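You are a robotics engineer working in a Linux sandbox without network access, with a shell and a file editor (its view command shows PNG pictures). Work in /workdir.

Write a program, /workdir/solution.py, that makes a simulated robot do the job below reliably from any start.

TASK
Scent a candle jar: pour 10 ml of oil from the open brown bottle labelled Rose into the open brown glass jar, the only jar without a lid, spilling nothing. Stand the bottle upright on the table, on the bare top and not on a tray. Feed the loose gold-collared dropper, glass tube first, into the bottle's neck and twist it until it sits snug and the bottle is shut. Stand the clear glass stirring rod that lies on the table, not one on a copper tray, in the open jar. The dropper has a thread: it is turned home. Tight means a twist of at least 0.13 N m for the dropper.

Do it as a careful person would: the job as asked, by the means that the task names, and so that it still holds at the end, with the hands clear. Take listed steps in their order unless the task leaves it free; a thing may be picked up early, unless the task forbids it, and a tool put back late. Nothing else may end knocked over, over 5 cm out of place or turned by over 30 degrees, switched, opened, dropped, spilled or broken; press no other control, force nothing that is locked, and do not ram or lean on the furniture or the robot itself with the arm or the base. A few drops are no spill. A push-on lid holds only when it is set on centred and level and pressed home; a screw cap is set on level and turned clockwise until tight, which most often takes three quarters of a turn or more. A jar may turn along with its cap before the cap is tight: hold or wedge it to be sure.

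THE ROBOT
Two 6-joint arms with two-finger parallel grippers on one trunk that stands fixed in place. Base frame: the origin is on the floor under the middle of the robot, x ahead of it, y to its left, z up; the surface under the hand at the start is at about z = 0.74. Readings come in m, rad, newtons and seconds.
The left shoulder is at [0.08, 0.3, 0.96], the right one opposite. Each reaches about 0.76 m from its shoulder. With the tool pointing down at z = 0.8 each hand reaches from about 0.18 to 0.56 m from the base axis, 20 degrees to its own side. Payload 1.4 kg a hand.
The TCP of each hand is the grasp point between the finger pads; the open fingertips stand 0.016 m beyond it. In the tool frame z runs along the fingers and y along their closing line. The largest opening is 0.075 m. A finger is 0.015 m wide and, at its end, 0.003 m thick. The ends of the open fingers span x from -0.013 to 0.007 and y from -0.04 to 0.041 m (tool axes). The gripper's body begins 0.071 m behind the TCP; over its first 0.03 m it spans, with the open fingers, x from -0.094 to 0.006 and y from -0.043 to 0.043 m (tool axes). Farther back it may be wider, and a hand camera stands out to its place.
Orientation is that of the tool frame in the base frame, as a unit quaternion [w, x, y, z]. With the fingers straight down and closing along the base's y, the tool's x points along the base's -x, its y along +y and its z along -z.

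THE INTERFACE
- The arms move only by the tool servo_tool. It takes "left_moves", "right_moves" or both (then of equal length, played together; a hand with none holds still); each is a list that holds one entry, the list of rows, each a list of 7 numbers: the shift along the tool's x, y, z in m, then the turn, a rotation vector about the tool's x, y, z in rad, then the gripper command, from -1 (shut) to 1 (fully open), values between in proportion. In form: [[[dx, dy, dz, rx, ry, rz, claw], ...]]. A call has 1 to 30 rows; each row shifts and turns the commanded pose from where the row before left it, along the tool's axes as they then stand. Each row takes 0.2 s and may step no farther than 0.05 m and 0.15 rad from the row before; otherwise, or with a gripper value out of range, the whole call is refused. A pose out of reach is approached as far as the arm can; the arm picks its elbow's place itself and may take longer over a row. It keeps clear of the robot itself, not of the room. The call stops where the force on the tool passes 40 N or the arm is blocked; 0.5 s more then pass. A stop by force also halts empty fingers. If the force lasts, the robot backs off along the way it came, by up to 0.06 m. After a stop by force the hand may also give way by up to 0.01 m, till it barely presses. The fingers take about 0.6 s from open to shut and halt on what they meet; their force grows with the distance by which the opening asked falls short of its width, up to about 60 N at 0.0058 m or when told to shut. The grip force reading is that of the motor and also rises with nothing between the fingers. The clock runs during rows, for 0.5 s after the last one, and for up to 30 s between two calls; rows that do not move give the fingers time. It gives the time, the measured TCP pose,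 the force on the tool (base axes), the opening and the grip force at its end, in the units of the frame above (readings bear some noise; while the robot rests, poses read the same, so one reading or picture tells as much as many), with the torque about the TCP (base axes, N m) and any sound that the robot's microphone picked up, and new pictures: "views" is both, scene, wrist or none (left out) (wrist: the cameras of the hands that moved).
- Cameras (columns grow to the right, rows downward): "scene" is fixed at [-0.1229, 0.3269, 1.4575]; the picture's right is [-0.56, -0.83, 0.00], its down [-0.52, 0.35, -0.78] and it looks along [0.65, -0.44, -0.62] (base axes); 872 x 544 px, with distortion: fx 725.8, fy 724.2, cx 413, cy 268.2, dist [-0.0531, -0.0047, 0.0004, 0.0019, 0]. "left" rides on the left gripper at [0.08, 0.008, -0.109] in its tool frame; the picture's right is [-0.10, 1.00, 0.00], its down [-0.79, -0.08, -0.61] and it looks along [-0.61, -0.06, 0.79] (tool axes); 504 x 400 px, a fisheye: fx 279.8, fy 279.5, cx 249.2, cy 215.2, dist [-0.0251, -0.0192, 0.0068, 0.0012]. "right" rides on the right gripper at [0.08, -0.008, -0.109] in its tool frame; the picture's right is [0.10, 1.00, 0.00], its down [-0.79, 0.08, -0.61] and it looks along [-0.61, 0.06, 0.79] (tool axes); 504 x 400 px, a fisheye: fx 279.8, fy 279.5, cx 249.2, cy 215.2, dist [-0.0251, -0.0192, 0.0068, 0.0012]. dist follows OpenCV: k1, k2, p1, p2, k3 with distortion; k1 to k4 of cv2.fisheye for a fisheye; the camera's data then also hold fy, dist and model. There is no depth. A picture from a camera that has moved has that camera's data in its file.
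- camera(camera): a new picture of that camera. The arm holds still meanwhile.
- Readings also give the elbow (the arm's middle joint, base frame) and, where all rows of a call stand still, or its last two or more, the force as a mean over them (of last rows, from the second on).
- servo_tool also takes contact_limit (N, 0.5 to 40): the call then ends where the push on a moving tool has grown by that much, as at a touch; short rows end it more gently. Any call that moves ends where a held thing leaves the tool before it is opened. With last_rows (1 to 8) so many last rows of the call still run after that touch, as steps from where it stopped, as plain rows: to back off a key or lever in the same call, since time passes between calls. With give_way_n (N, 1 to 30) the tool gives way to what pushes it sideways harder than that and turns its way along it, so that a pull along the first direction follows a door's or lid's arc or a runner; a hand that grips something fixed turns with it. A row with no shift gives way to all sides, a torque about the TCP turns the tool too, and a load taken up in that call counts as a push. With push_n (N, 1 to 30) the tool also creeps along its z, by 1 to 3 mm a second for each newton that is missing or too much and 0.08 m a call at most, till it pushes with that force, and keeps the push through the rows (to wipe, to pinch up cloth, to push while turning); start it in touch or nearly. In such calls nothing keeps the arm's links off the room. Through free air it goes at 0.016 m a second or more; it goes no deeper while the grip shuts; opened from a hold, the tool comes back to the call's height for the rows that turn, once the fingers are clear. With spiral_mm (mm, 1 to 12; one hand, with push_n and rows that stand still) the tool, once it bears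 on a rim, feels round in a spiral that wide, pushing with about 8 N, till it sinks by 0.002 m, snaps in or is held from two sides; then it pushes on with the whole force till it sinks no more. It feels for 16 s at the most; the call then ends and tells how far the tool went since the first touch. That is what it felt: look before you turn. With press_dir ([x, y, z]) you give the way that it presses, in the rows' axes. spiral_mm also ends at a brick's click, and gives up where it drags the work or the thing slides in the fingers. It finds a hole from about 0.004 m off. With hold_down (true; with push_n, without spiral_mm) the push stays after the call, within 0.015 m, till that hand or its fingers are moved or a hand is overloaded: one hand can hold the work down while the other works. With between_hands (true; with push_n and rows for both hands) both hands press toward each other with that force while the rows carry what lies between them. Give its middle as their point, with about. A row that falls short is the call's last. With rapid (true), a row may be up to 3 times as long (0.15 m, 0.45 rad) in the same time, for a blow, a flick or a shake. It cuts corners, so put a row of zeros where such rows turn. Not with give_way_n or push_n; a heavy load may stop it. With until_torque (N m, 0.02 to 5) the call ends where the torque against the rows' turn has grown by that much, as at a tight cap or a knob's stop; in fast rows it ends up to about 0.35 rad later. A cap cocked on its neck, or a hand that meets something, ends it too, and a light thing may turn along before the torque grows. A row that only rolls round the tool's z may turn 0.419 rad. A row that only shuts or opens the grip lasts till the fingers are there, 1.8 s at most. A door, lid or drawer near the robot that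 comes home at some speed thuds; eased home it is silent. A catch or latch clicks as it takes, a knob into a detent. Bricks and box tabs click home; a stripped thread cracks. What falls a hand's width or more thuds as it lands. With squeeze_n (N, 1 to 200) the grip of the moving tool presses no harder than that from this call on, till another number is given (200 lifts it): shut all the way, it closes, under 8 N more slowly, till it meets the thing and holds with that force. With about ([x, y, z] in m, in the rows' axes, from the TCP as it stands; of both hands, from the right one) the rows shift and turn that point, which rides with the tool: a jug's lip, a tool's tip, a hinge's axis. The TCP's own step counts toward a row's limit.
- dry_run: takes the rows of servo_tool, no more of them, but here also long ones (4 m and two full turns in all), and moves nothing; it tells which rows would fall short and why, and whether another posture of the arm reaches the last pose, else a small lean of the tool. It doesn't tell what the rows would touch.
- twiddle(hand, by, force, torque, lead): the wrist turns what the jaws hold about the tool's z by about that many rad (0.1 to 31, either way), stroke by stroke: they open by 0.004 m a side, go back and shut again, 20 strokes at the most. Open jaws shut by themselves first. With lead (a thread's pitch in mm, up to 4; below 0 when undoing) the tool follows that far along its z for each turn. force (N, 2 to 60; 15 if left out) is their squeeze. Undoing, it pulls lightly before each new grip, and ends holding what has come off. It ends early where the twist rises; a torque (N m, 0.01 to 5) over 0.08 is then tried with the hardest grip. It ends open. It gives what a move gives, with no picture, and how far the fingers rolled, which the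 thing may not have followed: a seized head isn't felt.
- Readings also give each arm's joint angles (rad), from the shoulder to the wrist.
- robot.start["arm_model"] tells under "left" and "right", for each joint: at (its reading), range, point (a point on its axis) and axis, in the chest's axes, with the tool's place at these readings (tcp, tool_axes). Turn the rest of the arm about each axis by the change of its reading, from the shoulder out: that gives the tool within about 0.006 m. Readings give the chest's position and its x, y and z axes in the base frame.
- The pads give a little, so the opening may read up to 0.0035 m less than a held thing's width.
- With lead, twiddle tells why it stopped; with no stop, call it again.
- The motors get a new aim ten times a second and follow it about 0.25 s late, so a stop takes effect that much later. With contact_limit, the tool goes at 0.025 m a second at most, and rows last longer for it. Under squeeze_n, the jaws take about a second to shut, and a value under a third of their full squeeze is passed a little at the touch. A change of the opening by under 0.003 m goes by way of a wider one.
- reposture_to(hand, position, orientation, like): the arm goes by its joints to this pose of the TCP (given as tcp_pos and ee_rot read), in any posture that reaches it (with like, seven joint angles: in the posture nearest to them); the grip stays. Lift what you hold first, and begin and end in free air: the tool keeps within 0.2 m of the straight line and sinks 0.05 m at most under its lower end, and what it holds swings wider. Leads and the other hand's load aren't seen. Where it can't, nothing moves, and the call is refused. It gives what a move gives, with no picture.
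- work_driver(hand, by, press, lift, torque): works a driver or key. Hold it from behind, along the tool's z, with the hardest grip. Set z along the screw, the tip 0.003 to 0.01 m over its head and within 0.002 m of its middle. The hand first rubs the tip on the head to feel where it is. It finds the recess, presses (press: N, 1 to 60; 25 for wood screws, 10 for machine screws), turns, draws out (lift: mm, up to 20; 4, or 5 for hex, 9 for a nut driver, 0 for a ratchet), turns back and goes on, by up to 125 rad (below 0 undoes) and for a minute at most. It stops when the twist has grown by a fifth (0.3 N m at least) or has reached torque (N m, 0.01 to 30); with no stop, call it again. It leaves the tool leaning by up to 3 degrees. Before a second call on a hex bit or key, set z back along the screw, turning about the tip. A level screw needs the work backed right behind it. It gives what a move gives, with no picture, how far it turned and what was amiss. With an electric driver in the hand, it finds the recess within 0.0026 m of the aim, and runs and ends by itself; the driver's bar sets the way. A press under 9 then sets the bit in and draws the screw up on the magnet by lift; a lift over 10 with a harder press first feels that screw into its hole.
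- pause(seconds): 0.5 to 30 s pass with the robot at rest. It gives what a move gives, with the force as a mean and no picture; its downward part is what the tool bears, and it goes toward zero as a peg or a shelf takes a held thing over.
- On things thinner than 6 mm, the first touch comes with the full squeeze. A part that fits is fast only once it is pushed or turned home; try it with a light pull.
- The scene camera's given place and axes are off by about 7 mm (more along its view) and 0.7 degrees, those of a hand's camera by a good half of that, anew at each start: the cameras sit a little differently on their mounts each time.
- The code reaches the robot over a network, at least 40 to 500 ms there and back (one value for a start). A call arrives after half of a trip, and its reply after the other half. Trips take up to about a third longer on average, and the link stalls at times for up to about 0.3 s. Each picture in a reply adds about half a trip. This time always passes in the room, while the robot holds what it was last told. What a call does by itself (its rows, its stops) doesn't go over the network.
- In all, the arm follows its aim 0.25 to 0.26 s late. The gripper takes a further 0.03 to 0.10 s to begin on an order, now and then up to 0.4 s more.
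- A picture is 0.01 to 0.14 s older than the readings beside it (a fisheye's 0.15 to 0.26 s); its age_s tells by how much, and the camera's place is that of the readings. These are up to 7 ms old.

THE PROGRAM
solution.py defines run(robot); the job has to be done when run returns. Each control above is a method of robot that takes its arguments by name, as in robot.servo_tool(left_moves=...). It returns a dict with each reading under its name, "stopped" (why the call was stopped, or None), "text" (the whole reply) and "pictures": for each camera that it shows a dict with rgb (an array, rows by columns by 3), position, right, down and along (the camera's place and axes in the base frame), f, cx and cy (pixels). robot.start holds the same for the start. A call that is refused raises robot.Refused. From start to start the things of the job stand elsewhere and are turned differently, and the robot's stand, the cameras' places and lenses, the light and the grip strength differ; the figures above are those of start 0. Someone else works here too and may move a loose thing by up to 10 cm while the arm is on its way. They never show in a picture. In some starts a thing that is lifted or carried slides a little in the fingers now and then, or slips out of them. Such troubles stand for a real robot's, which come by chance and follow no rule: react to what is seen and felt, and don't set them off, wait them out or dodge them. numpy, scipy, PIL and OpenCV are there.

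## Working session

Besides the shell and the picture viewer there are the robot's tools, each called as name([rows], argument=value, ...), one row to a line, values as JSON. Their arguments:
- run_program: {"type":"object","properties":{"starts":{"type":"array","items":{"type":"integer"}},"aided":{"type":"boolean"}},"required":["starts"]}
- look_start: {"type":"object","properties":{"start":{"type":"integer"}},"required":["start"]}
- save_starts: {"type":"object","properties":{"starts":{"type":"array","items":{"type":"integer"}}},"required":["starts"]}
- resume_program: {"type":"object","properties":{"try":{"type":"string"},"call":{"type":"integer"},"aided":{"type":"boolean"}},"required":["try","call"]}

Start 0 reads:
time_s: 0.0
left_tcp_pos: [0.3981, 0.2993, 0.8858]
left_ee_rot: [0.003, 0.005, 1.0, 0.004]
left_contact_force: [-0.3, -0.1, -0.5]
left_wrist_torque: [0.03, -0.01, -0.05]
left_grip_width: 0.0749
left_gripper_force: 0.1
left_joint angles: [0.007, 0.464, 0.0, 1.627, 1.045, 1.578, -0.005]
left_elbow: [0.1981, 0.2991, 1.196]
right_tcp_pos: [0.3979, -0.3009, 0.8844]
right_ee_rot: [0.002, 0.0, 1.0, 0.003]
right_contact_force: [-0.9, -0.6, -0.2]
right_wrist_torque: [-0.02, 0.02, -0.01]
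right_grip_width: 0.0749
right_gripper_force: 0.1
right_joint angles: [-0.003, 0.468, 0.0, 1.628, 1.044, 1.566, -0.003]
right_elbow: [0.1989, -0.3009, 1.1961]
chest position: [0.0001, 0.0001, 0.96]
chest axes: [[1.0, 0.0, 0.0], [0.0, 1.0, 0.0], [0.0, 0.0, 1.0]]
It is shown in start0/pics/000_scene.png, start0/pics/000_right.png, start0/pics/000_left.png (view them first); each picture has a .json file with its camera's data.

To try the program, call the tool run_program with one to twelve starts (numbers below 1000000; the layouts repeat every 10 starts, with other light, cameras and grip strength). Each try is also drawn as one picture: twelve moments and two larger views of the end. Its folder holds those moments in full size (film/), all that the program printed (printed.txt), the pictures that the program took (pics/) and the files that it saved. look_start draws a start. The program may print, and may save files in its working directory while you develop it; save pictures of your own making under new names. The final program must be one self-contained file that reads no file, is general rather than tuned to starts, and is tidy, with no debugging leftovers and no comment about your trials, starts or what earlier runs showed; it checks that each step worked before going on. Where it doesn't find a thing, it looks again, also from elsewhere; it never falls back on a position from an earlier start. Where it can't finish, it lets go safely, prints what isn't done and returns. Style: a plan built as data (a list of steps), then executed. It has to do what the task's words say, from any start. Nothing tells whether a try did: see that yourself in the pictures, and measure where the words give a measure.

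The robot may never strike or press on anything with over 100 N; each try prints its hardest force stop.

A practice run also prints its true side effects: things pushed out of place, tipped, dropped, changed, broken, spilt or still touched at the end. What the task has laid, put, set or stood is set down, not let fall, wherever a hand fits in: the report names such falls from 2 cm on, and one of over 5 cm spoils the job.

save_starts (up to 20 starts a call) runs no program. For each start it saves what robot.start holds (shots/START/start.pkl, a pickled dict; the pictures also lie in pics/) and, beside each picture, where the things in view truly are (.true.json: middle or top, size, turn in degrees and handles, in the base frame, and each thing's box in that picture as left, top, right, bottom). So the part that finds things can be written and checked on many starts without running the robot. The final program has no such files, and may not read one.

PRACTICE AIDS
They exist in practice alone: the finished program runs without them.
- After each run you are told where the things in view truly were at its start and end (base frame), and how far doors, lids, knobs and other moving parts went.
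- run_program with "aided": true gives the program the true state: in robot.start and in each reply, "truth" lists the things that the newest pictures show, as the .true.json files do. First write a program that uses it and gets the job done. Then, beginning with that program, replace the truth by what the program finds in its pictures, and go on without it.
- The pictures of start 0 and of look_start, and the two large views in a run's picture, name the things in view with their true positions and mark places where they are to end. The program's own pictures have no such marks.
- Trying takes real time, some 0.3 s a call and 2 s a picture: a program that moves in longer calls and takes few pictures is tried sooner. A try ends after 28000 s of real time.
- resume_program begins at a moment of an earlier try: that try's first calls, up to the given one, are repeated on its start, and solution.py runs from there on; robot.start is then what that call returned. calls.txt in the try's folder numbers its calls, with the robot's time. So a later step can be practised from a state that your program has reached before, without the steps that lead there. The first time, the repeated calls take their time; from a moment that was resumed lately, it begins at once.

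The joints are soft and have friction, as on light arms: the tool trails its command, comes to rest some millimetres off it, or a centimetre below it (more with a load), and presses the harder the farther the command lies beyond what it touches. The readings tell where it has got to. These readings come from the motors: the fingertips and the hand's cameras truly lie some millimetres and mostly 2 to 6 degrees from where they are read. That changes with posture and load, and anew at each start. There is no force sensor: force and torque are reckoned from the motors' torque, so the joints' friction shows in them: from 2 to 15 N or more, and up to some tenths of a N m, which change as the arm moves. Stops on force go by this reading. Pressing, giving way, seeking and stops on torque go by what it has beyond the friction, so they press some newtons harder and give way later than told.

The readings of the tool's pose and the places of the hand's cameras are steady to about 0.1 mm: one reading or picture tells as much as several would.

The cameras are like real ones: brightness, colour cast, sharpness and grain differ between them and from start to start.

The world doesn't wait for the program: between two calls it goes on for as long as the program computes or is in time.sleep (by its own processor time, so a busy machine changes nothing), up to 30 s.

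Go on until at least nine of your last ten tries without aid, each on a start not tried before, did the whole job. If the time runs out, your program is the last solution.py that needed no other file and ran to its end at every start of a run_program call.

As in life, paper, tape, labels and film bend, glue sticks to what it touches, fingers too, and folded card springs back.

```bash
cd /workdir; ls -laR . | head -50; cat start0/pics/*.json; nproc; free -g; python3 -c "import cv2, scipy, numpy; print(cv2.__version__, scipy.__version__, numpy.__version__)"; python3 --version; pip list 2>/dev/null
```

```text
.:
total 16
drwxr-xr-x  4 agent agent 4096 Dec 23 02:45 .
drwxr-xr-x 22 root  root  4096 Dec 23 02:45 ..
drwxr-xr-x  2 agent agent 4096 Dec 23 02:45 pics
drwxr-xr-x  3 agent agent 4096 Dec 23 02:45 start0

./pics:
total 8
drwxr-xr-x 2 agent agent 4096 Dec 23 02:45 .
drwxr-xr-x 4 agent agent 4096 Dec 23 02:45 ..

./start0:
total 12
drwxr-xr-x 3 agent agent 4096 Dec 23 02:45 .
drwxr-xr-x 4 agent agent 4096 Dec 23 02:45 ..
drwxr-xr-x 2 agent agent 4096 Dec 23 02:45 pics

./start0/pics:
total 1372
drwxr-xr-x 2 agent agent   4096 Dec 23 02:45 .
drwxr-xr-x 3 agent agent   4096 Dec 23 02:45 ..
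-rw-r--r-- 1 agent agent    275 Jan  1  1970 000_left.json
-rw-r--r-- 1 agent agent 337444 Jan  1  1970 000_left.png
-rw-r--r-- 1 agent agent    275 Jan  1  1970 000_right.json
-rw-r--r-- 1 agent agent 301007 Jan  1  1970 000_right.png
-rw-r--r-- 1 agent agent    279 Jan  1  1970 000_scene.json
-rw-r--r-- 1 agent agent 739278 Jan  1  1970 000_scene.png
{"position": [0.3181, 0.3072, 0.9953], "right": [0.1091, 0.994, 0.0089], "down": [0.7822, -0.0913, 0.6163], "along": [0.6134, -0.0603, -0.7875], "f": 279.8, "cx": 249.2, "cy": 215.2, "fy": 279.5, "dist": [-0.0251, -0.0192, 0.0068, 0.0012], "model": "fisheye", "age_s": 0.208}{"position": [0.3166, -0.3094, 0.9926], "right": [-0.0967, 0.9953, 0.0056], "down": [0.7844, 0.0728, 0.616], "along": [0.6127, 0.0639, -0.7878], "f": 279.8, "cx": 249.2, "cy": 215.2, "fy": 279.5, "dist": [-0.0251, -0.0192, 0.0068, 0.0012], "model": "fisheye", "age_s": 0.246}{"position": [-0.1229, 0.3269, 1.4575], "right": [-0.5565, -0.8308, 0.0], "down": [-0.5154, 0.3452, -0.7843], "along": [0.6516, -0.4365, -0.6203], "f": 725.8, "cx": 413.0, "cy": 268.2, "fy": 724.2, "dist": [-0.0531, -0.0047, 0.0004, 0.0019, 0], "model": "radial", "age_s": 0.028}2
               total        used        free      shared  buff/cache   available
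Mem:               3           0           3           0           0           3
Swap:              0           0           0
4.12.0 1.16.1 2.3.5
Python 3.13.15
```

View /workdir/start0/pics/000_scene.png

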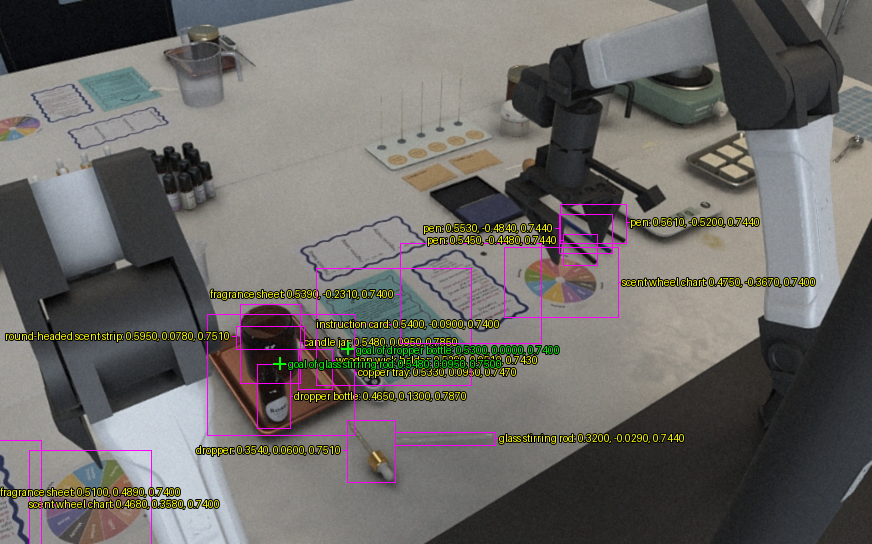

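View /workdir/start0/pics/000_right.png

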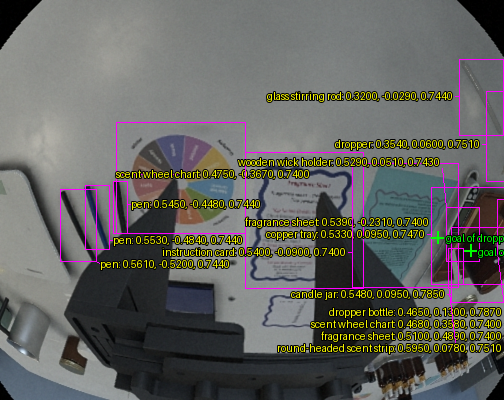

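View /workdir/start0/pics/000_left.png

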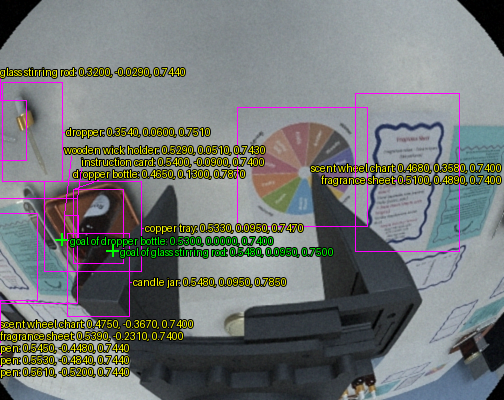

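save_starts(starts=[0,1,2,3,4,5,6,7,8,9,10,11,12,13,14,15,16,17,18,19])

```text
shots/0: start.pkl, pics/000_scene.true.json, pics/000_right.true.json, pics/000_left.true.json
shots/1: start.pkl, pics/000_scene.true.json, pics/000_right.true.json, pics/000_left.true.json
shots/2: start.pkl, pics/000_scene.true.json, pics/000_right.true.json, pics/000_left.true.json
shots/3: start.pkl, pics/000_scene.true.json, pics/000_right.true.json, pics/000_left.true.json
shots/4: start.pkl, pics/000_scene.true.json, pics/000_right.true.json, pics/000_left.true.json
shots/5: start.pkl, pics/000_scene.true.json, pics/000_right.true.json, pics/000_left.true.json
shots/6: start.pkl, pics/000_scene.true.json, pics/000_right.true.json, pics/000_left.true.json
shots/7: start.pkl, pics/000_scene.true.json, pics/000_right.true.json, pics/000_left.true.json
shots/8: start.pkl, pics/000_scene.true.json, pics/000_right.true.json, pics/000_left.true.json
shots/9: start.pkl, pics/000_scene.true.json, pics/000_right.true.json, pics/000_left.true.json
shots/10: start.pkl, pics/000_scene.true.json, pics/000_right.true.json, pics/000_left.true.json
shots/11: start.pkl, pics/000_scene.true.json, pics/000_right.true.json, pics/000_left.true.json
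shots/12: start.pkl, pics/000_scene.true.json, pics/000_right.true.json, pics/000_left.true.json
shots/13: start.pkl, pics/000_scene.true.json, pics/000_right.true.json, pics/000_left.true.json
shots/14: start.pkl, pics/000_scene.true.json, pics/000_right.true.json, pics/000_left.true.json
shots/15: start.pkl, pics/000_scene.true.json, pics/000_right.true.json, pics/000_left.true.json
shots/16: start.pkl, pics/000_scene.true.json, pics/000_right.true.json, pics/000_left.true.json
shots/17: start.pkl, pics/000_scene.true.json, pics/000_right.true.json, pics/000_left.true.json
shots/18: start.pkl, pics/000_scene.true.json, pics/000_right.true.json, pics/000_left.true.json
shots/19: start.pkl, pics/000_scene.true.json, pics/000_right.true.json, pics/000_left.true.json
```

```bash
cd /workdir; ls -R shots/0; cat shots/0/pics/000_scene.true.json; echo; python3 -c "
import pickle
d=pickle.load(open('shots/0/start.pkl','rb'))
for k,v in d.items():
    if k=='pictures':
        for c,p in v.items(): print(c,{a:(b if a!='rgb' else b.shape) for a,b in p.items()})
    else: print(k,':',v)
"
```

```text
shots/0:
pics
start.pkl

shots/0/pics:
000_left.json
000_left.png
000_left.true.json
000_right.json
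000_right.png
000_right.true.json
000_scene.json
000_scene.png
000_scene.true.json
{"time_s": 0.0, "things": [{"name": "dropper bottle", "centre": [0.465, 0.13, 0.787], "size": [0.033, 0.033, 0.09], "yaw": -90.0, "tilt": 0, "foot_top_z": [0.742, 0.831], "box": [257, 364, 290, 428]}, {"name": "candle jar", "centre": [0.548, 0.095, 0.785], "size": [0.072, 0.072, 0.086], "yaw": -50.0, "tilt": 0, "foot_top_z": [0.742, 0.827], "box": [240, 304, 300, 383]}, {"name": "white table", "top": [0.53, 0.0, 0.74], "size": [2.2, 0.78], "yaw": -90.0}, {"name": "glass stirring rod", "centre": [0.32, -0.029, 0.744], "size": [0.124, 0.008, 0.008], "yaw": -119.0, "tilt": 0, "foot_top_z": [0.74, 0.748], "box": [395, 432, 495, 445]}, {"name": "scent wheel chart", "centre": [0.468, 0.358, 0.74], "corners": [[0.531, 0.295, 0.74], [0.531, 0.421, 0.74], [0.405, 0.421, 0.74], [0.405, 0.295, 0.74]], "top_z": 0.741, "own_corners": [[0.531, 0.421, 0.74], [0.405, 0.421, 0.74], [0.405, 0.295, 0.74], [0.531, 0.295, 0.74]], "lies_open": 1.0, "box": [29, 450, 151, 561]}, {"name": "scent wheel chart", "centre": [0.475, -0.367, 0.74], "corners": [[0.537, -0.431, 0.74], [0.539, -0.305, 0.74], [0.413, -0.303, 0.74], [0.411, -0.429, 0.741]], "top_z": 0.742, "own_corners": [[0.413, -0.303, 0.74], [0.411, -0.429, 0.741], [0.537, -0.431, 0.74], [0.539, -0.305, 0.74]], "lies_open": 1.0, "box": [504, 247, 618, 317]}, {"name": "fragrance sheet", "centre": [0.539, -0.231, 0.74], "corners": [[0.645, -0.287, 0.74], [0.644, -0.173, 0.74], [0.432, -0.175, 0.74], [0.433, -0.289, 0.74]], "top_z": 0.741, "own_corners": [[0.645, -0.287, 0.74], [0.644, -0.173, 0.74], [0.432, -0.175, 0.74], [0.433, -0.289, 0.74]], "lies_open": 1.0, "box": [400, 243, 541, 343]}, {"name": "pen", "centre": [0.545, -0.448, 0.744], "size": [0.142,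 0.008, 0.009], "yaw": -4.0, "tilt": 30, "foot_top_z": [0.738, 0.75], "box": [563, 234, 597, 265]}, {"name": "fragrance sheet", "centre": [0.51, 0.489, 0.74], "corners": [[0.617, 0.434, 0.74], [0.615, 0.548, 0.74], [0.403, 0.545, 0.74], [0.405, 0.431, 0.741]], "top_z": 0.742, "own_corners": [[0.617, 0.434, 0.74], [0.615, 0.548, 0.74], [0.403, 0.545, 0.74], [0.405, 0.431, 0.741]], "lies_open": 1.0, "box": [-50, 440, 41, 558]}, {"name": "pen", "centre": [0.553, -0.484, 0.744], "size": [0.142, 0.008, 0.009], "yaw": 1.0, "tilt": 30, "foot_top_z": [0.738, 0.75], "box": [559, 214, 612, 253]}, {"name": "dropper", "centre": [0.354, 0.06, 0.751], "size": [0.021, 0.021, 0.105], "yaw": -90.0, "tilt": 90, "foot_top_z": [0.74, 0.761], "box": [347, 420, 395, 482]}, {"name": "copper tray", "centre": [0.533, 0.095, 0.747], "size": [0.137, 0.192, 0.014], "yaw": -89.0, "tilt": 0, "foot_top_z": [0.74, 0.754], "box": [207, 314, 354, 435]}, {"name": "instruction card", "centre": [0.54, -0.09, 0.74], "size": [0.138, 0.213, 0.001], "yaw": -91.0, "tilt": 0, "foot_top_z": [0.74, 0.741], "box": [316, 268, 471, 385]}, {"name": "pen", "centre": [0.561, -0.52, 0.744], "size": [0.142, 0.008, 0.009], "yaw": 6.0, "tilt": 30, "foot_top_z": [0.738, 0.75], "box": [560, 204, 626, 243]}, {"name": "wooden wick holder", "centre": [0.529, 0.051, 0.743], "size": [0.114, 0.01, 0.002], "yaw": 1.0, "tilt": 0, "foot_top_z": [0.742, 0.744], "box": [298, 349, 332, 389]}, {"name": "round-headed scent strip", "centre": [0.595, 0.078, 0.751], "size": [0.099, 0.016, 0.001], "yaw": 43.0, "tilt": 8, "foot_top_z": [0.744, 0.758], "box": [236, 326, 304, 349]}]}
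stopped : None
text : time_s: 0.0
left_tcp_pos: [0.3981, 0.2993, 0.8858]
left_ee_rot: [0.003, 0.005, 1.0, 0.004]
left_contact_force: [-0.3, -0.1, -0.5]
left_wrist_torque: [0.03, -0.01, -0.05]
left_grip_width: 0.0749
left_gripper_force: 0.1
left_joint angles: [0.007, 0.464, 0.0, 1.627, 1.045, 1.578, -0.005]
left_elbow: [0.1981, 0.2991, 1.196]
right_tcp_pos: [0.3979, -0.3009, 0.8844]
right_ee_rot: [0.002, 0.0, 1.0, 0.003]
right_contact_force: [-0.9, -0.6, -0.2]
right_wrist_torque: [-0.02, 0.02, -0.01]
right_grip_width: 0.0749
right_gripper_force: 0.1
right_joint angles: [-0.003, 0.468, 0.0, 1.628, 1.044, 1.566, -0.003]
right_elbow: [0.1989, -0.3009, 1.1961]
chest position: [0.0001, 0.0001, 0.96]
chest axes: [[1.0, 0.0, 0.0], [0.0, 1.0, 0.0], [0.0, 0.0, 1.0]]
time_s : 0.0
left_tcp_pos : [0.3981, 0.2993, 0.8858]
left_ee_rot : [0.003, 0.005, 1.0, 0.004]
left_contact_force : [-0.3, -0.1, -0.5]
left_wrist_torque : [0.03, -0.01, -0.05]
left_grip_width : 0.0749
left_gripper_force : 0.1
left_joint angles : [0.007, 0.464, 0.0, 1.627, 1.045, 1.578, -0.005]
left_elbow : [0.1981, 0.2991, 1.196]
right_tcp_pos : [0.3979, -0.3009, 0.8844]
right_ee_rot : [0.002, 0.0, 1.0, 0.003]
right_contact_force : [-0.9, -0.6, -0.2]
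right_wrist_torque : [-0.02, 0.02, -0.01]
right_grip_width : 0.0749
right_gripper_force : 0.1
right_joint angles : [-0.003, 0.468, 0.0, 1.628, 1.044, 1.566, -0.003]
right_elbow : [0.1989, -0.3009, 1.1961]
chest position : [0.0001, 0.0001, 0.96]
chest axes : [[1.0, 0.0, 0.0], [0.0, 1.0, 0.0], [0.0, 0.0, 1.0]]
scene {'position': array([-0.1229,  0.3269,  1.4575]), 'right': array([-0.5565, -0.8308,  0.    ]), 'down': array([-0.5154,  0.3452, -0.7843]), 'along': array([ 0.6516, -0.4365, -0.6203]), 'f': 725.8, 'cx': 413.0, 'cy': 268.2, 'fy': 724.2, 'dist': array([-0.0531, -0.0047,  0.0004,  0.0019,  0.    ]), 'model': 'radial', 'age_s': 0.028, 'rgb': (544, 872, 3)}
right {'position': array([ 0.3166, -0.3094,  0.9926]), 'right': array([-0.0967,  0.9953,  0.0056]), 'down': array([0.7844, 0.0728, 0.616 ]), 'along': array([ 0.6127,  0.0639, -0.7878]), 'f': 279.8, 'cx': 249.2, 'cy': 215.2, 'fy': 279.5, 'dist': array([-0.0251, -0.0192,  0.0068,  0.0012]), 'model': 'fisheye', 'age_s': 0.246, 'rgb': (400, 504, 3)}
left {'position': array([0.3181, 0.3072, 0.9953]), 'right': array([0.1091, 0.994 , 0.0089]), 'down': array([ 0.7822, -0.0913,  0.6163]), 'along': array([ 0.6134, -0.0603, -0.7875]), 'f': 279.8, 'cx': 249.2, 'cy': 215.2, 'fy': 279.5, 'dist': array([-0.0251, -0.0192,  0.0068,  0.0012]), 'model': 'fisheye', 'age_s': 0.208, 'rgb': (400, 504, 3)}
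arm_model : {'left': {'at': [0.00628, 0.46478, 0.0, 1.62612, 1.04563, 1.57848, -0.00489], 'range': [[-2.58309, 3.01942], [-1.53589, 2.05949], [0.0, 0.0], [0.03491, 3.05433], [-1.53589, 1.53589], [0.03491, 3.10669], [-2.05949, 2.05949]], 'point': [[0.06, 0.3, -0.0409], [0.08, 0.2998, 0.0], [0.08, 0.2998, 0.0], [0.1983, 0.2991, 0.236], [0.4408, 0.2976, 0.1663], [0.4806, 0.2973, 0.0925], [0.4413, 0.2979, 0.057]], 'axis': [[0.0, 0.0, -1.0], [0.0063, 1.0, 0.0], [0.0, 0.0, 0.0], [0.0063, 1.0, 0.0], [0.0063, 1.0, 0.0], [1.0, -0.0063, 0.0052], [-0.0052, -0.0076, 1.0]], 'slides': [False, False, False, False, False, False, False], 'tcp': [0.398, 0.2993, -0.0742], 'tool_axes': [[-0.9999, 0.0112, -0.0051], [0.0112, 0.9999, 0.0076], [0.0052, 0.0076, -1.0]]}, 'right': {'at': [-0.00436, 0.4674, 0.0, 1.62769, 1.04318, 1.56556, -0.00436], 'range': [[-2.58309, 3.01942], [-1.53589, 2.05949], [0.0, 0.0], [0.03491, 3.05433], [-1.53589, 1.53589], [0.03491, 3.10669], [-2.05949, 2.05949]], 'point': [[0.06, -0.3, -0.0409], [0.08, -0.3001, 0.0], [0.08, -0.3001, 0.0], [0.1989, -0.3006, 0.2357], [0.4411, -0.3016, 0.165], [0.4808, -0.3018, 0.0911], [0.4414, -0.3015, 0.0557]], 'axis': [[0.0, 0.0, 1.0], [0.0043, 1.0, 0.0], [0.0, 0.0, 0.0], [0.0043, 1.0, 0.0], [0.0043, 1.0, 0.0], [-1.0, 0.0043, -0.0034], [0.0034, 0.0052, -1.0]], 'slides': [False, False, False, False, False, False, False], 'tcp': [0.3979, -0.3008, -0.0754], 'tool_axes': [[-1.0, 0.0, -0.0034], [-0.0001, 1.0, 0.0052], [0.0034, 0.0052, -1.0]]}}
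```

View /workdir/shots/0/pics/000_scene.png

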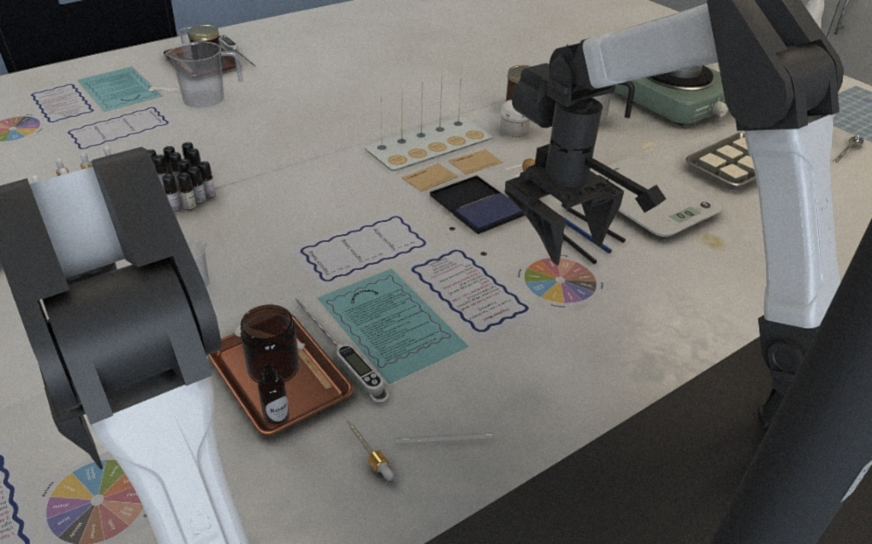

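```bash
cd /workdir; python3 -c "
import json,pickle,numpy as np
for s in range(20):
    t={}
    for c in ['scene','left','right']:
        for x in json.load(open(f'shots/{s}/pics/000_{c}.true.json'))['things']:
            t[(x['name'],tuple(x.get('centre',x.get('top'))))]=x
    print('---',s)
    for k,x in t.items():
        if k[0] in ('dropper bottle','candle jar','glass stirring rod','dropper','copper tray','white table') or (s<10 and k[0] not in ('pen','scent wheel chart','fragrance sheet')):
            print('  ',k,x.get('size'),x.get('yaw'),x.get('tilt'),x.get('foot_top_z'))
    d=pickle.load(open(f'shots/{s}/start.pkl','rb'))
    p=d['pictures']['scene']
    print(p['position'],p['along'],p['f'],d['chest position'],d['left_tcp_pos'])
"
python3 -c "
import cv2,numpy as np
ims=[cv2.imread(f'shots/{s}/pics/000_scene.png') for s in range(10)]
for k in range(2):
  a=ims[1+k*4:5+k*4]
  cv2.imwrite(f'/tmp/m{k}.png',np.vstack([np.hstack(a[:2]),np.hstack(a[2:])]))
"
```

```text
--- 0
   ('dropper bottle', (0.465, 0.13, 0.787)) [0.033, 0.033, 0.09] -90.0 0 [0.742, 0.831]
   ('candle jar', (0.548, 0.095, 0.785)) [0.072, 0.072, 0.086] -50.0 0 [0.742, 0.827]
   ('white table', (0.53, 0.0, 0.74)) [2.2, 0.78] -90.0 None None
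   ('glass stirring rod', (0.32, -0.029, 0.744)) [0.124, 0.008, 0.008] -119.0 0 [0.74, 0.748]
   ('dropper', (0.354, 0.06, 0.751)) [0.021, 0.021, 0.105] -90.0 90 [0.74, 0.761]
   ('copper tray', (0.533, 0.095, 0.747)) [0.137, 0.192, 0.014] -89.0 0 [0.74, 0.754]
   ('instruction card', (0.54, -0.09, 0.74)) [0.138, 0.213, 0.001] -91.0 0 [0.74, 0.741]
   ('wooden wick holder', (0.529, 0.051, 0.743)) [0.114, 0.01, 0.002] 1.0 0 [0.742, 0.744]
   ('round-headed scent strip', (0.595, 0.078, 0.751)) [0.099, 0.016, 0.001] 43.0 8 [0.744, 0.758]
[-0.1229  0.3269  1.4575] [ 0.6516 -0.4365 -0.6203] 725.8 [0.0001, 0.0001, 0.96] [0.3981, 0.2993, 0.8858]
--- 1
   ('dropper bottle', (0.466, 0.192, 0.787)) [0.033, 0.033, 0.09] -90.0 0 [0.742, 0.831]
   ('candle jar', (0.548, 0.195, 0.785)) [0.072, 0.072, 0.086] -50.0 0 [0.742, 0.827]
   ('white table', (0.53, 0.1, 0.74)) [2.2, 0.78] -90.0 None None
   ('glass stirring rod', (0.379, -0.063, 0.744)) [0.124, 0.008, 0.008] -123.0 0 [0.74, 0.748]
   ('dropper', (0.354, 0.16, 0.751)) [0.021, 0.021, 0.105] -90.0 90 [0.74, 0.761]
   ('copper tray', (0.533, 0.195, 0.747)) [0.137, 0.192, 0.014] -89.0 0 [0.74, 0.754]
   ('unit button', (0.447, 0.106, 0.758)) None None None None
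   ('power button', (0.437, 0.101, 0.758)) None None None None
   ('wooden wick holder', (0.529, 0.151, 0.743)) [0.114, 0.01, 0.002] 1.0 0 [0.742, 0.744]
   ('hold button', (0.447, 0.096, 0.758)) None None None None
   ('probe thermometer', (0.532, 0.104, 0.749)) [0.243, 0.027, 0.017] 2.0 0 [0.74, 0.757]
[0.9869 0.1063 1.4225] [-0.762  -0.0371 -0.6466] 711.4 [-0.0001, 0.0, 0.96] [0.3978, 0.2996, 0.8853]
--- 2
   ('dropper bottle', (0.515, 0.23, 0.787)) [0.033, 0.033, 0.09] -90.0 0 [0.742, 0.831]
   ('candle jar', (0.598, 0.195, 0.785)) [0.072, 0.072, 0.086] -50.0 0 [0.742, 0.827]
   ('white table', (0.58, 0.1, 0.74)) [2.2, 0.78] -90.0 None None
   ('glass stirring rod', (0.372, -0.031, 0.744)) [0.124, 0.008, 0.008] -111.0 0 [0.74, 0.748]
   ('dropper', (0.404, 0.16, 0.751)) [0.021, 0.021, 0.105] -90.0 90 [0.74, 0.761]
   ('unit button', (0.497, 0.106, 0.758)) None None None None
   ('power button', (0.487, 0.101, 0.758)) None None None None
   ('copper tray', (0.583, 0.195, 0.747)) [0.137, 0.192, 0.014] -89.0 0 [0.74, 0.754]
   ('hold button', (0.497, 0.096, 0.758)) None None None None
   ('probe thermometer', (0.582, 0.104, 0.749)) [0.243, 0.027, 0.017] 2.0 0 [0.74, 0.757]
   ('wooden wick holder', (0.579, 0.151, 0.743)) [0.114, 0.01, 0.002] 1.0 0 [0.742, 0.744]
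[ 1.019  -0.0066  1.4581] [-0.7273  0.1432 -0.6712] 725.8 [0.0, 0.0001, 0.96] [0.3976, 0.3001, 0.8868]
--- 3
   ('dropper bottle', (0.518, 0.032, 0.787)) [0.033, 0.033, 0.09] -64.0 0 [0.742, 0.831]
   ('candle jar', (0.598, 0.045, 0.785)) [0.072, 0.072, 0.086] -50.0 0 [0.742, 0.827]
   ('white table', (0.58, -0.05, 0.74)) [2.2, 0.78] -90.0 None None
   ('glass stirring rod', (0.402, -0.117, 0.744)) [0.124, 0.008, 0.008] 79.0 0 [0.74, 0.748]
   ('instruction card', (0.59, -0.14, 0.74)) [0.138, 0.213, 0.001] -91.0 0 [0.74, 0.741]
   ('hold button', (0.497, -0.054, 0.758)) None None None None
   ('power button', (0.487, -0.049, 0.758)) None None None None
   ('unit button', (0.497, -0.044, 0.758)) None None None None
   ('probe thermometer', (0.582, -0.046, 0.749)) [0.243, 0.027, 0.017] 2.0 0 [0.74, 0.757]
   ('dropper', (0.404, 0.01, 0.751)) [0.021, 0.021, 0.105] -90.0 90 [0.74, 0.761]
[0.7337 0.4368 1.4695] [-0.4215 -0.5597 -0.7135] 725.8 [0.0001, -0.0, 0.9597] [0.397, 0.3023, 0.8909]
--- 4
   ('dropper bottle', (0.465, 0.13, 0.787)) [0.033, 0.033, 0.09] -90.0 0 [0.742, 0.831]
   ('candle jar', (0.548, 0.095, 0.785)) [0.072, 0.072, 0.086] -50.0 0 [0.742, 0.827]
   ('white table', (0.53, 0.0, 0.74)) [2.2, 0.78] -90.0 None None
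   ('glass stirring rod', (0.374, -0.172, 0.744)) [0.124, 0.008, 0.008] -115.0 0 [0.74, 0.748]
   ('dropper', (0.354, 0.06, 0.751)) [0.021, 0.021, 0.105] -90.0 90 [0.74, 0.761]
   ('copper tray', (0.533, 0.095, 0.747)) [0.137, 0.192, 0.014] -89.0 0 [0.74, 0.754]
   ('instruction card', (0.54, -0.09, 0.74)) [0.138, 0.213, 0.001] -91.0 0 [0.74, 0.741]
   ('wooden wick holder', (0.529, 0.051, 0.743)) [0.114, 0.01, 0.002] 1.0 0 [0.742, 0.744]
   ('hold button', (0.447, -0.004, 0.758)) None None None None
[ 0.8186 -0.041   1.5541] [-0.5695  0.1143 -0.814 ] 667.6 [0.0001, 0.0001, 0.9602] [0.3982, 0.3017, 0.885]
--- 5
   ('dropper bottle', (0.467, 0.117, 0.787)) [0.033, 0.033, 0.09] 78.0 0 [0.742, 0.831]
   ('candle jar', (0.548, 0.095, 0.785)) [0.072, 0.072, 0.086] -50.0 0 [0.742, 0.827]
   ('white table', (0.53, 0.0, 0.74)) [2.2, 0.78] -90.0 None None
   ('glass stirring rod', (0.307, -0.096, 0.744)) [0.124, 0.008, 0.008] 90.0 0 [0.74, 0.748]
   ('dropper', (0.354, 0.06, 0.751)) [0.021, 0.021, 0.105] -90.0 90 [0.74, 0.761]
   ('copper tray', (0.533, 0.095, 0.747)) [0.137, 0.192, 0.014] -89.0 0 [0.74, 0.754]
   ('instruction card', (0.54, -0.09, 0.74)) [0.138, 0.213, 0.001] -91.0 0 [0.74, 0.741]
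   ('wooden wick holder', (0.529, 0.051, 0.743)) [0.114, 0.01, 0.002] 1.0 0 [0.742, 0.744]
   ('ink pad', (0.679, -0.387, 0.745)) [0.11, 0.072, 0.011] -90.0 0 [0.74, 0.751]
[0.8383 0.1567 1.5143] [-0.5952 -0.1851 -0.782 ] 672.0 [-0.0001, 0.0, 0.96] [0.3973, 0.3033, 0.8852]
--- 6
   ('dropper bottle', (0.465, 0.13, 0.787)) [0.033, 0.033, 0.09] -90.0 0 [0.742, 0.831]
   ('candle jar', (0.548, 0.095, 0.785)) [0.072, 0.072, 0.086] -50.0 0 [0.742, 0.827]
   ('white table', (0.53, 0.0, 0.74)) [2.2, 0.78] -90.0 None None
   ('glass stirring rod', (0.271, -0.198, 0.744)) [0.124, 0.008, 0.008] 156.0 0 [0.74, 0.748]
   ('dropper', (0.354, 0.06, 0.751)) [0.021, 0.021, 0.105] -90.0 90 [0.74, 0.761]
   ('copper tray', (0.533, 0.095, 0.747)) [0.137, 0.192, 0.014] -89.0 0 [0.74, 0.754]
   ('instruction card', (0.54, -0.09, 0.74)) [0.138, 0.213, 0.001] -91.0 0 [0.74, 0.741]
   ('wooden wick holder', (0.529, 0.051, 0.743)) [0.114, 0.01, 0.002] 1.0 0 [0.742, 0.744]
   ('unit button', (0.447, 0.006, 0.758)) None None None None
[ 0.7642 -0.197   1.574 ] [-0.5051  0.2796 -0.8165] 725.8 [0.0, 0.0001, 0.9599] [0.3963, 0.2997, 0.8856]
--- 7
   ('dropper bottle', (0.466, 0.103, 0.787)) [0.033, 0.033, 0.09] -71.0 0 [0.742, 0.831]
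   ('candle jar', (0.548, 0.095, 0.785)) [0.072, 0.072, 0.086] -50.0 0 [0.742, 0.827]
   ('white table', (0.53, 0.0, 0.74)) [2.2, 0.78] -90.0 None None
   ('glass stirring rod', (0.354, -0.055, 0.744)) [0.124, 0.008, 0.008] -58.0 0 [0.74, 0.748]
   ('dropper', (0.354, 0.06, 0.751)) [0.021, 0.021, 0.105] -90.0 90 [0.74, 0.761]
   ('copper tray', (0.533, 0.095, 0.747)) [0.137, 0.192, 0.014] -89.0 0 [0.74, 0.754]
   ('instruction card', (0.54, -0.09, 0.74)) [0.138, 0.213, 0.001] -91.0 0 [0.74, 0.741]
   ('wooden wick holder', (0.529, 0.051, 0.743)) [0.114, 0.01, 0.002] 1.0 0 [0.742, 0.744]
   ('unit button', (0.447, 0.006, 0.758)) None None None None
[ 0.7943 -0.084   1.5623] [-0.5157  0.2285 -0.8257] 704.1 [-0.0001, -0.0001, 0.9599] [0.3966, 0.3, 0.885]
--- 8
   ('dropper bottle', (0.47, 0.07, 0.787)) [0.033, 0.033, 0.09] -20.0 0 [0.742, 0.831]
   ('candle jar', (0.548, 0.045, 0.785)) [0.072, 0.072, 0.086] -50.0 0 [0.742, 0.827]
   ('white table', (0.53, -0.05, 0.74)) [2.2, 0.78] -90.0 None None
   ('glass stirring rod', (0.321, -0.087, 0.744)) [0.124, 0.008, 0.008] -99.0 0 [0.74, 0.748]
   ('instruction card', (0.54, -0.14, 0.74)) [0.138, 0.213, 0.001] -91.0 0 [0.74, 0.741]
   ('power button', (0.437, -0.049, 0.758)) None None None None
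   ('unit button', (0.447, -0.044, 0.758)) None None None None
   ('probe thermometer', (0.532, -0.046, 0.749)) [0.243, 0.027, 0.017] 2.0 0 [0.74, 0.757]
   ('copper tray', (0.533, 0.045, 0.747)) [0.137, 0.192, 0.014] -89.0 0 [0.74, 0.754]
   ('dropper', (0.354, 0.01, 0.751)) [0.021, 0.021, 0.105] -90.0 90 [0.74, 0.761]
[0.4943 0.4564 1.5449] [-0.1774 -0.5727 -0.8003] 725.8 [-0.0001, 0.0, 0.9601] [0.3972, 0.3004, 0.8857]
--- 9
   ('dropper bottle', (0.465, 0.13, 0.787)) [0.033, 0.033, 0.09] -90.0 0 [0.742, 0.831]
   ('candle jar', (0.548, 0.095, 0.785)) [0.072, 0.072, 0.086] -50.0 0 [0.742, 0.827]
   ('white table', (0.53, 0.0, 0.74)) [2.2, 0.78] -90.0 None None
   ('glass stirring rod', (0.328, -0.023, 0.744)) [0.124, 0.008, 0.008] 149.0 0 [0.74, 0.748]
   ('dropper', (0.354, 0.06, 0.751)) [0.021, 0.021, 0.105] -90.0 90 [0.74, 0.761]
   ('copper tray', (0.533, 0.095, 0.747)) [0.137, 0.192, 0.014] -89.0 0 [0.74, 0.754]
   ('instruction card', (0.54, -0.09, 0.74)) [0.138, 0.213, 0.001] -91.0 0 [0.74, 0.741]
   ('wooden wick holder', (0.529, 0.051, 0.743)) [0.114, 0.01, 0.002] 1.0 0 [0.742, 0.744]
   ('hold button', (0.447, -0.004, 0.758)) None None None None
[0.8478 0.0262 1.5236] [-0.6106  0.0424 -0.7908] 658.6 [0.0, -0.0001, 0.96] [0.3974, 0.301, 0.8851]
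--- 10
   ('dropper bottle', (0.465, 0.13, 0.787)) [0.033, 0.033, 0.09] -90.0 0 [0.742, 0.831]
   ('candle jar', (0.548, 0.095, 0.785)) [0.072, 0.072, 0.086] -50.0 0 [0.742, 0.827]
   ('white table', (0.53, 0.0, 0.74)) [2.2, 0.78] -90.0 None None
   ('glass stirring rod', (0.32, -0.029, 0.744)) [0.124, 0.008, 0.008] -119.0 0 [0.74, 0.748]
   ('dropper', (0.354, 0.06, 0.751)) [0.021, 0.021, 0.105] -90.0 90 [0.74, 0.761]
   ('copper tray', (0.533, 0.095, 0.747)) [0.137, 0.192, 0.014] -89.0 0 [0.74, 0.754]
[ 1.1047 -0.392   1.6603] [-0.6453  0.3934 -0.6548] 725.8 [-0.0001, 0.0, 0.9601] [0.3981, 0.2997, 0.8851]
--- 11
   ('dropper bottle', (0.466, 0.192, 0.787)) [0.033, 0.033, 0.09] -90.0 0 [0.742, 0.831]
   ('candle jar', (0.548, 0.195, 0.785)) [0.072, 0.072, 0.086] -50.0 0 [0.742, 0.827]
   ('white table', (0.53, 0.1, 0.74)) [2.2, 0.78] -90.0 None None
   ('glass stirring rod', (0.379, -0.063, 0.744)) [0.124, 0.008, 0.008] -123.0 0 [0.74, 0.748]
   ('dropper', (0.354, 0.16, 0.751)) [0.021, 0.021, 0.105] -90.0 90 [0.74, 0.761]
   ('copper tray', (0.533, 0.195, 0.747)) [0.137, 0.192, 0.014] -89.0 0 [0.74, 0.754]
[0.9303 0.0464 1.4975] [-0.6826  0.0554 -0.7287] 725.8 [-0.0001, -0.0, 0.9601] [0.3976, 0.3027, 0.8853]
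--- 12
   ('dropper bottle', (0.515, 0.23, 0.787)) [0.033, 0.033, 0.09] -90.0 0 [0.742, 0.831]
   ('candle jar', (0.598, 0.195, 0.785)) [0.072, 0.072, 0.086] -50.0 0 [0.742, 0.827]
   ('white table', (0.58, 0.1, 0.74)) [2.2, 0.78] -90.0 None None
   ('glass stirring rod', (0.372, -0.031, 0.744)) [0.124, 0.008, 0.008] -111.0 0 [0.74, 0.748]
   ('dropper', (0.404, 0.16, 0.751)) [0.021, 0.021, 0.105] -90.0 90 [0.74, 0.761]
   ('copper tray', (0.583, 0.195, 0.747)) [0.137, 0.192, 0.014] -89.0 0 [0.74, 0.754]
[0.7008 0.4339 1.5547] [-0.376  -0.4092 -0.8314] 725.8 [-0.0001, -0.0, 0.9601] [0.3978, 0.2997, 0.8866]
--- 13
   ('dropper bottle', (0.518, 0.032, 0.787)) [0.033, 0.033, 0.09] -64.0 0 [0.742, 0.831]
   ('candle jar', (0.598, 0.045, 0.785)) [0.072, 0.072, 0.086] -50.0 0 [0.742, 0.827]
   ('white table', (0.58, -0.05, 0.74)) [2.2, 0.78] -90.0 None None
   ('glass stirring rod', (0.402, -0.117, 0.744)) [0.124, 0.008, 0.008] 79.0 0 [0.74, 0.748]
   ('dropper', (0.404, 0.01, 0.751)) [0.021, 0.021, 0.105] -90.0 90 [0.74, 0.761]
[ 0.8061 -0.2986  1.5119] [-0.4874  0.4219 -0.7644] 725.8 [-0.0001, 0.0001, 0.9599] [0.397, 0.3006, 0.8931]
--- 14
   ('dropper bottle', (0.465, 0.13, 0.787)) [0.033, 0.033, 0.09] -90.0 0 [0.742, 0.831]
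   ('candle jar', (0.548, 0.095, 0.785)) [0.072, 0.072, 0.086] -50.0 0 [0.742, 0.827]
   ('white table', (0.53, 0.0, 0.74)) [2.2, 0.78] -90.0 None None
   ('glass stirring rod', (0.374, -0.172, 0.744)) [0.124, 0.008, 0.008] -115.0 0 [0.74, 0.748]
   ('dropper', (0.354, 0.06, 0.751)) [0.021, 0.021, 0.105] -90.0 90 [0.74, 0.761]
   ('copper tray', (0.533, 0.095, 0.747)) [0.137, 0.192, 0.014] -89.0 0 [0.74, 0.754]
[ 0.9071 -0.3047  1.3705] [-0.6845  0.4306 -0.5883] 691.9 [0.0002, 0.0, 0.9599] [0.3977, 0.3031, 0.8843]
--- 15
   ('dropper bottle', (0.467, 0.117, 0.787)) [0.033, 0.033, 0.09] 78.0 0 [0.742, 0.831]
   ('candle jar', (0.548, 0.095, 0.785)) [0.072, 0.072, 0.086] -50.0 0 [0.742, 0.827]
   ('white table', (0.53, 0.0, 0.74)) [2.2, 0.78] -90.0 None None
   ('glass stirring rod', (0.307, -0.096, 0.744)) [0.124, 0.008, 0.008] 90.0 0 [0.74, 0.748]
   ('dropper', (0.354, 0.06, 0.751)) [0.021, 0.021, 0.105] -90.0 90 [0.74, 0.761]
   ('copper tray', (0.533, 0.095, 0.747)) [0.137, 0.192, 0.014] -89.0 0 [0.74, 0.754]
[ 9.3210e-01 -4.0000e-04  1.4354e+00] [-0.7245  0.0169 -0.689 ] 673.8 [0.0, 0.0001, 0.96] [0.397, 0.3006, 0.885]
--- 16
   ('dropper bottle', (0.465, 0.13, 0.787)) [0.033, 0.033, 0.09] -90.0 0 [0.742, 0.831]
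   ('candle jar', (0.548, 0.095, 0.785)) [0.072, 0.072, 0.086] -50.0 0 [0.742, 0.827]
   ('white table', (0.53, 0.0, 0.74)) [2.2, 0.78] -90.0 None None
   ('glass stirring rod', (0.271, -0.198, 0.744)) [0.124, 0.008, 0.008] 156.0 0 [0.74, 0.748]
   ('dropper', (0.354, 0.06, 0.751)) [0.021, 0.021, 0.105] -90.0 90 [0.74, 0.761]
   ('copper tray', (0.533, 0.095, 0.747)) [0.137, 0.192, 0.014] -89.0 0 [0.74, 0.754]
[0.8477 0.3101 1.4544] [-0.6086 -0.3653 -0.7045] 725.8 [0.0001, -0.0, 0.9602] [0.3965, 0.3007, 0.885]
--- 17
   ('dropper bottle', (0.466, 0.103, 0.787)) [0.033, 0.033, 0.09] -71.0 0 [0.742, 0.831]
   ('candle jar', (0.548, 0.095, 0.785)) [0.072, 0.072, 0.086] -50.0 0 [0.742, 0.827]
   ('white table', (0.53, 0.0, 0.74)) [2.2, 0.78] -90.0 None None
   ('glass stirring rod', (0.354, -0.055, 0.744)) [0.124, 0.008, 0.008] -58.0 0 [0.74, 0.748]
   ('dropper', (0.354, 0.06, 0.751)) [0.021, 0.021, 0.105] -90.0 90 [0.74, 0.761]
   ('copper tray', (0.533, 0.095, 0.747)) [0.137, 0.192, 0.014] -89.0 0 [0.74, 0.754]
[0.8429 0.0393 1.5254] [-0.6078 -0.0177 -0.7939] 651.8 [0.0, -0.0, 0.9601] [0.3962, 0.2996, 0.8843]
--- 18
   ('dropper bottle', (0.47, 0.07, 0.787)) [0.033, 0.033, 0.09] -20.0 0 [0.742, 0.831]
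   ('candle jar', (0.548, 0.045, 0.785)) [0.072, 0.072, 0.086] -50.0 0 [0.742, 0.827]
   ('white table', (0.53, -0.05, 0.74)) [2.2, 0.78] -90.0 None None
   ('glass stirring rod', (0.321, -0.087, 0.744)) [0.124, 0.008, 0.008] -99.0 0 [0.74, 0.748]
   ('copper tray', (0.533, 0.045, 0.747)) [0.137, 0.192, 0.014] -89.0 0 [0.74, 0.754]
[0.8685 0.2957 1.4161] [-0.6486 -0.3919 -0.6525] 725.8 [0.0, 0.0001, 0.9601] [0.3974, 0.3004, 0.8851]
--- 19
   ('dropper bottle', (0.465, 0.13, 0.787)) [0.033, 0.033, 0.09] -90.0 0 [0.742, 0.831]
   ('candle jar', (0.548, 0.095, 0.785)) [0.072, 0.072, 0.086] -50.0 0 [0.742, 0.827]
   ('white table', (0.53, 0.0, 0.74)) [2.2, 0.78] -90.0 None None
   ('glass stirring rod', (0.328, -0.023, 0.744)) [0.124, 0.008, 0.008] 149.0 0 [0.74, 0.748]
   ('dropper', (0.354, 0.06, 0.751)) [0.021, 0.021, 0.105] -90.0 90 [0.74, 0.761]
   ('copper tray', (0.533, 0.095, 0.747)) [0.137, 0.192, 0.014] -89.0 0 [0.74, 0.754]
[ 0.7875 -0.0963  1.5679] [-0.5057  0.2385 -0.8291] 714.0 [-0.0, 0.0, 0.9599] [0.3973, 0.3013, 0.8848]
```

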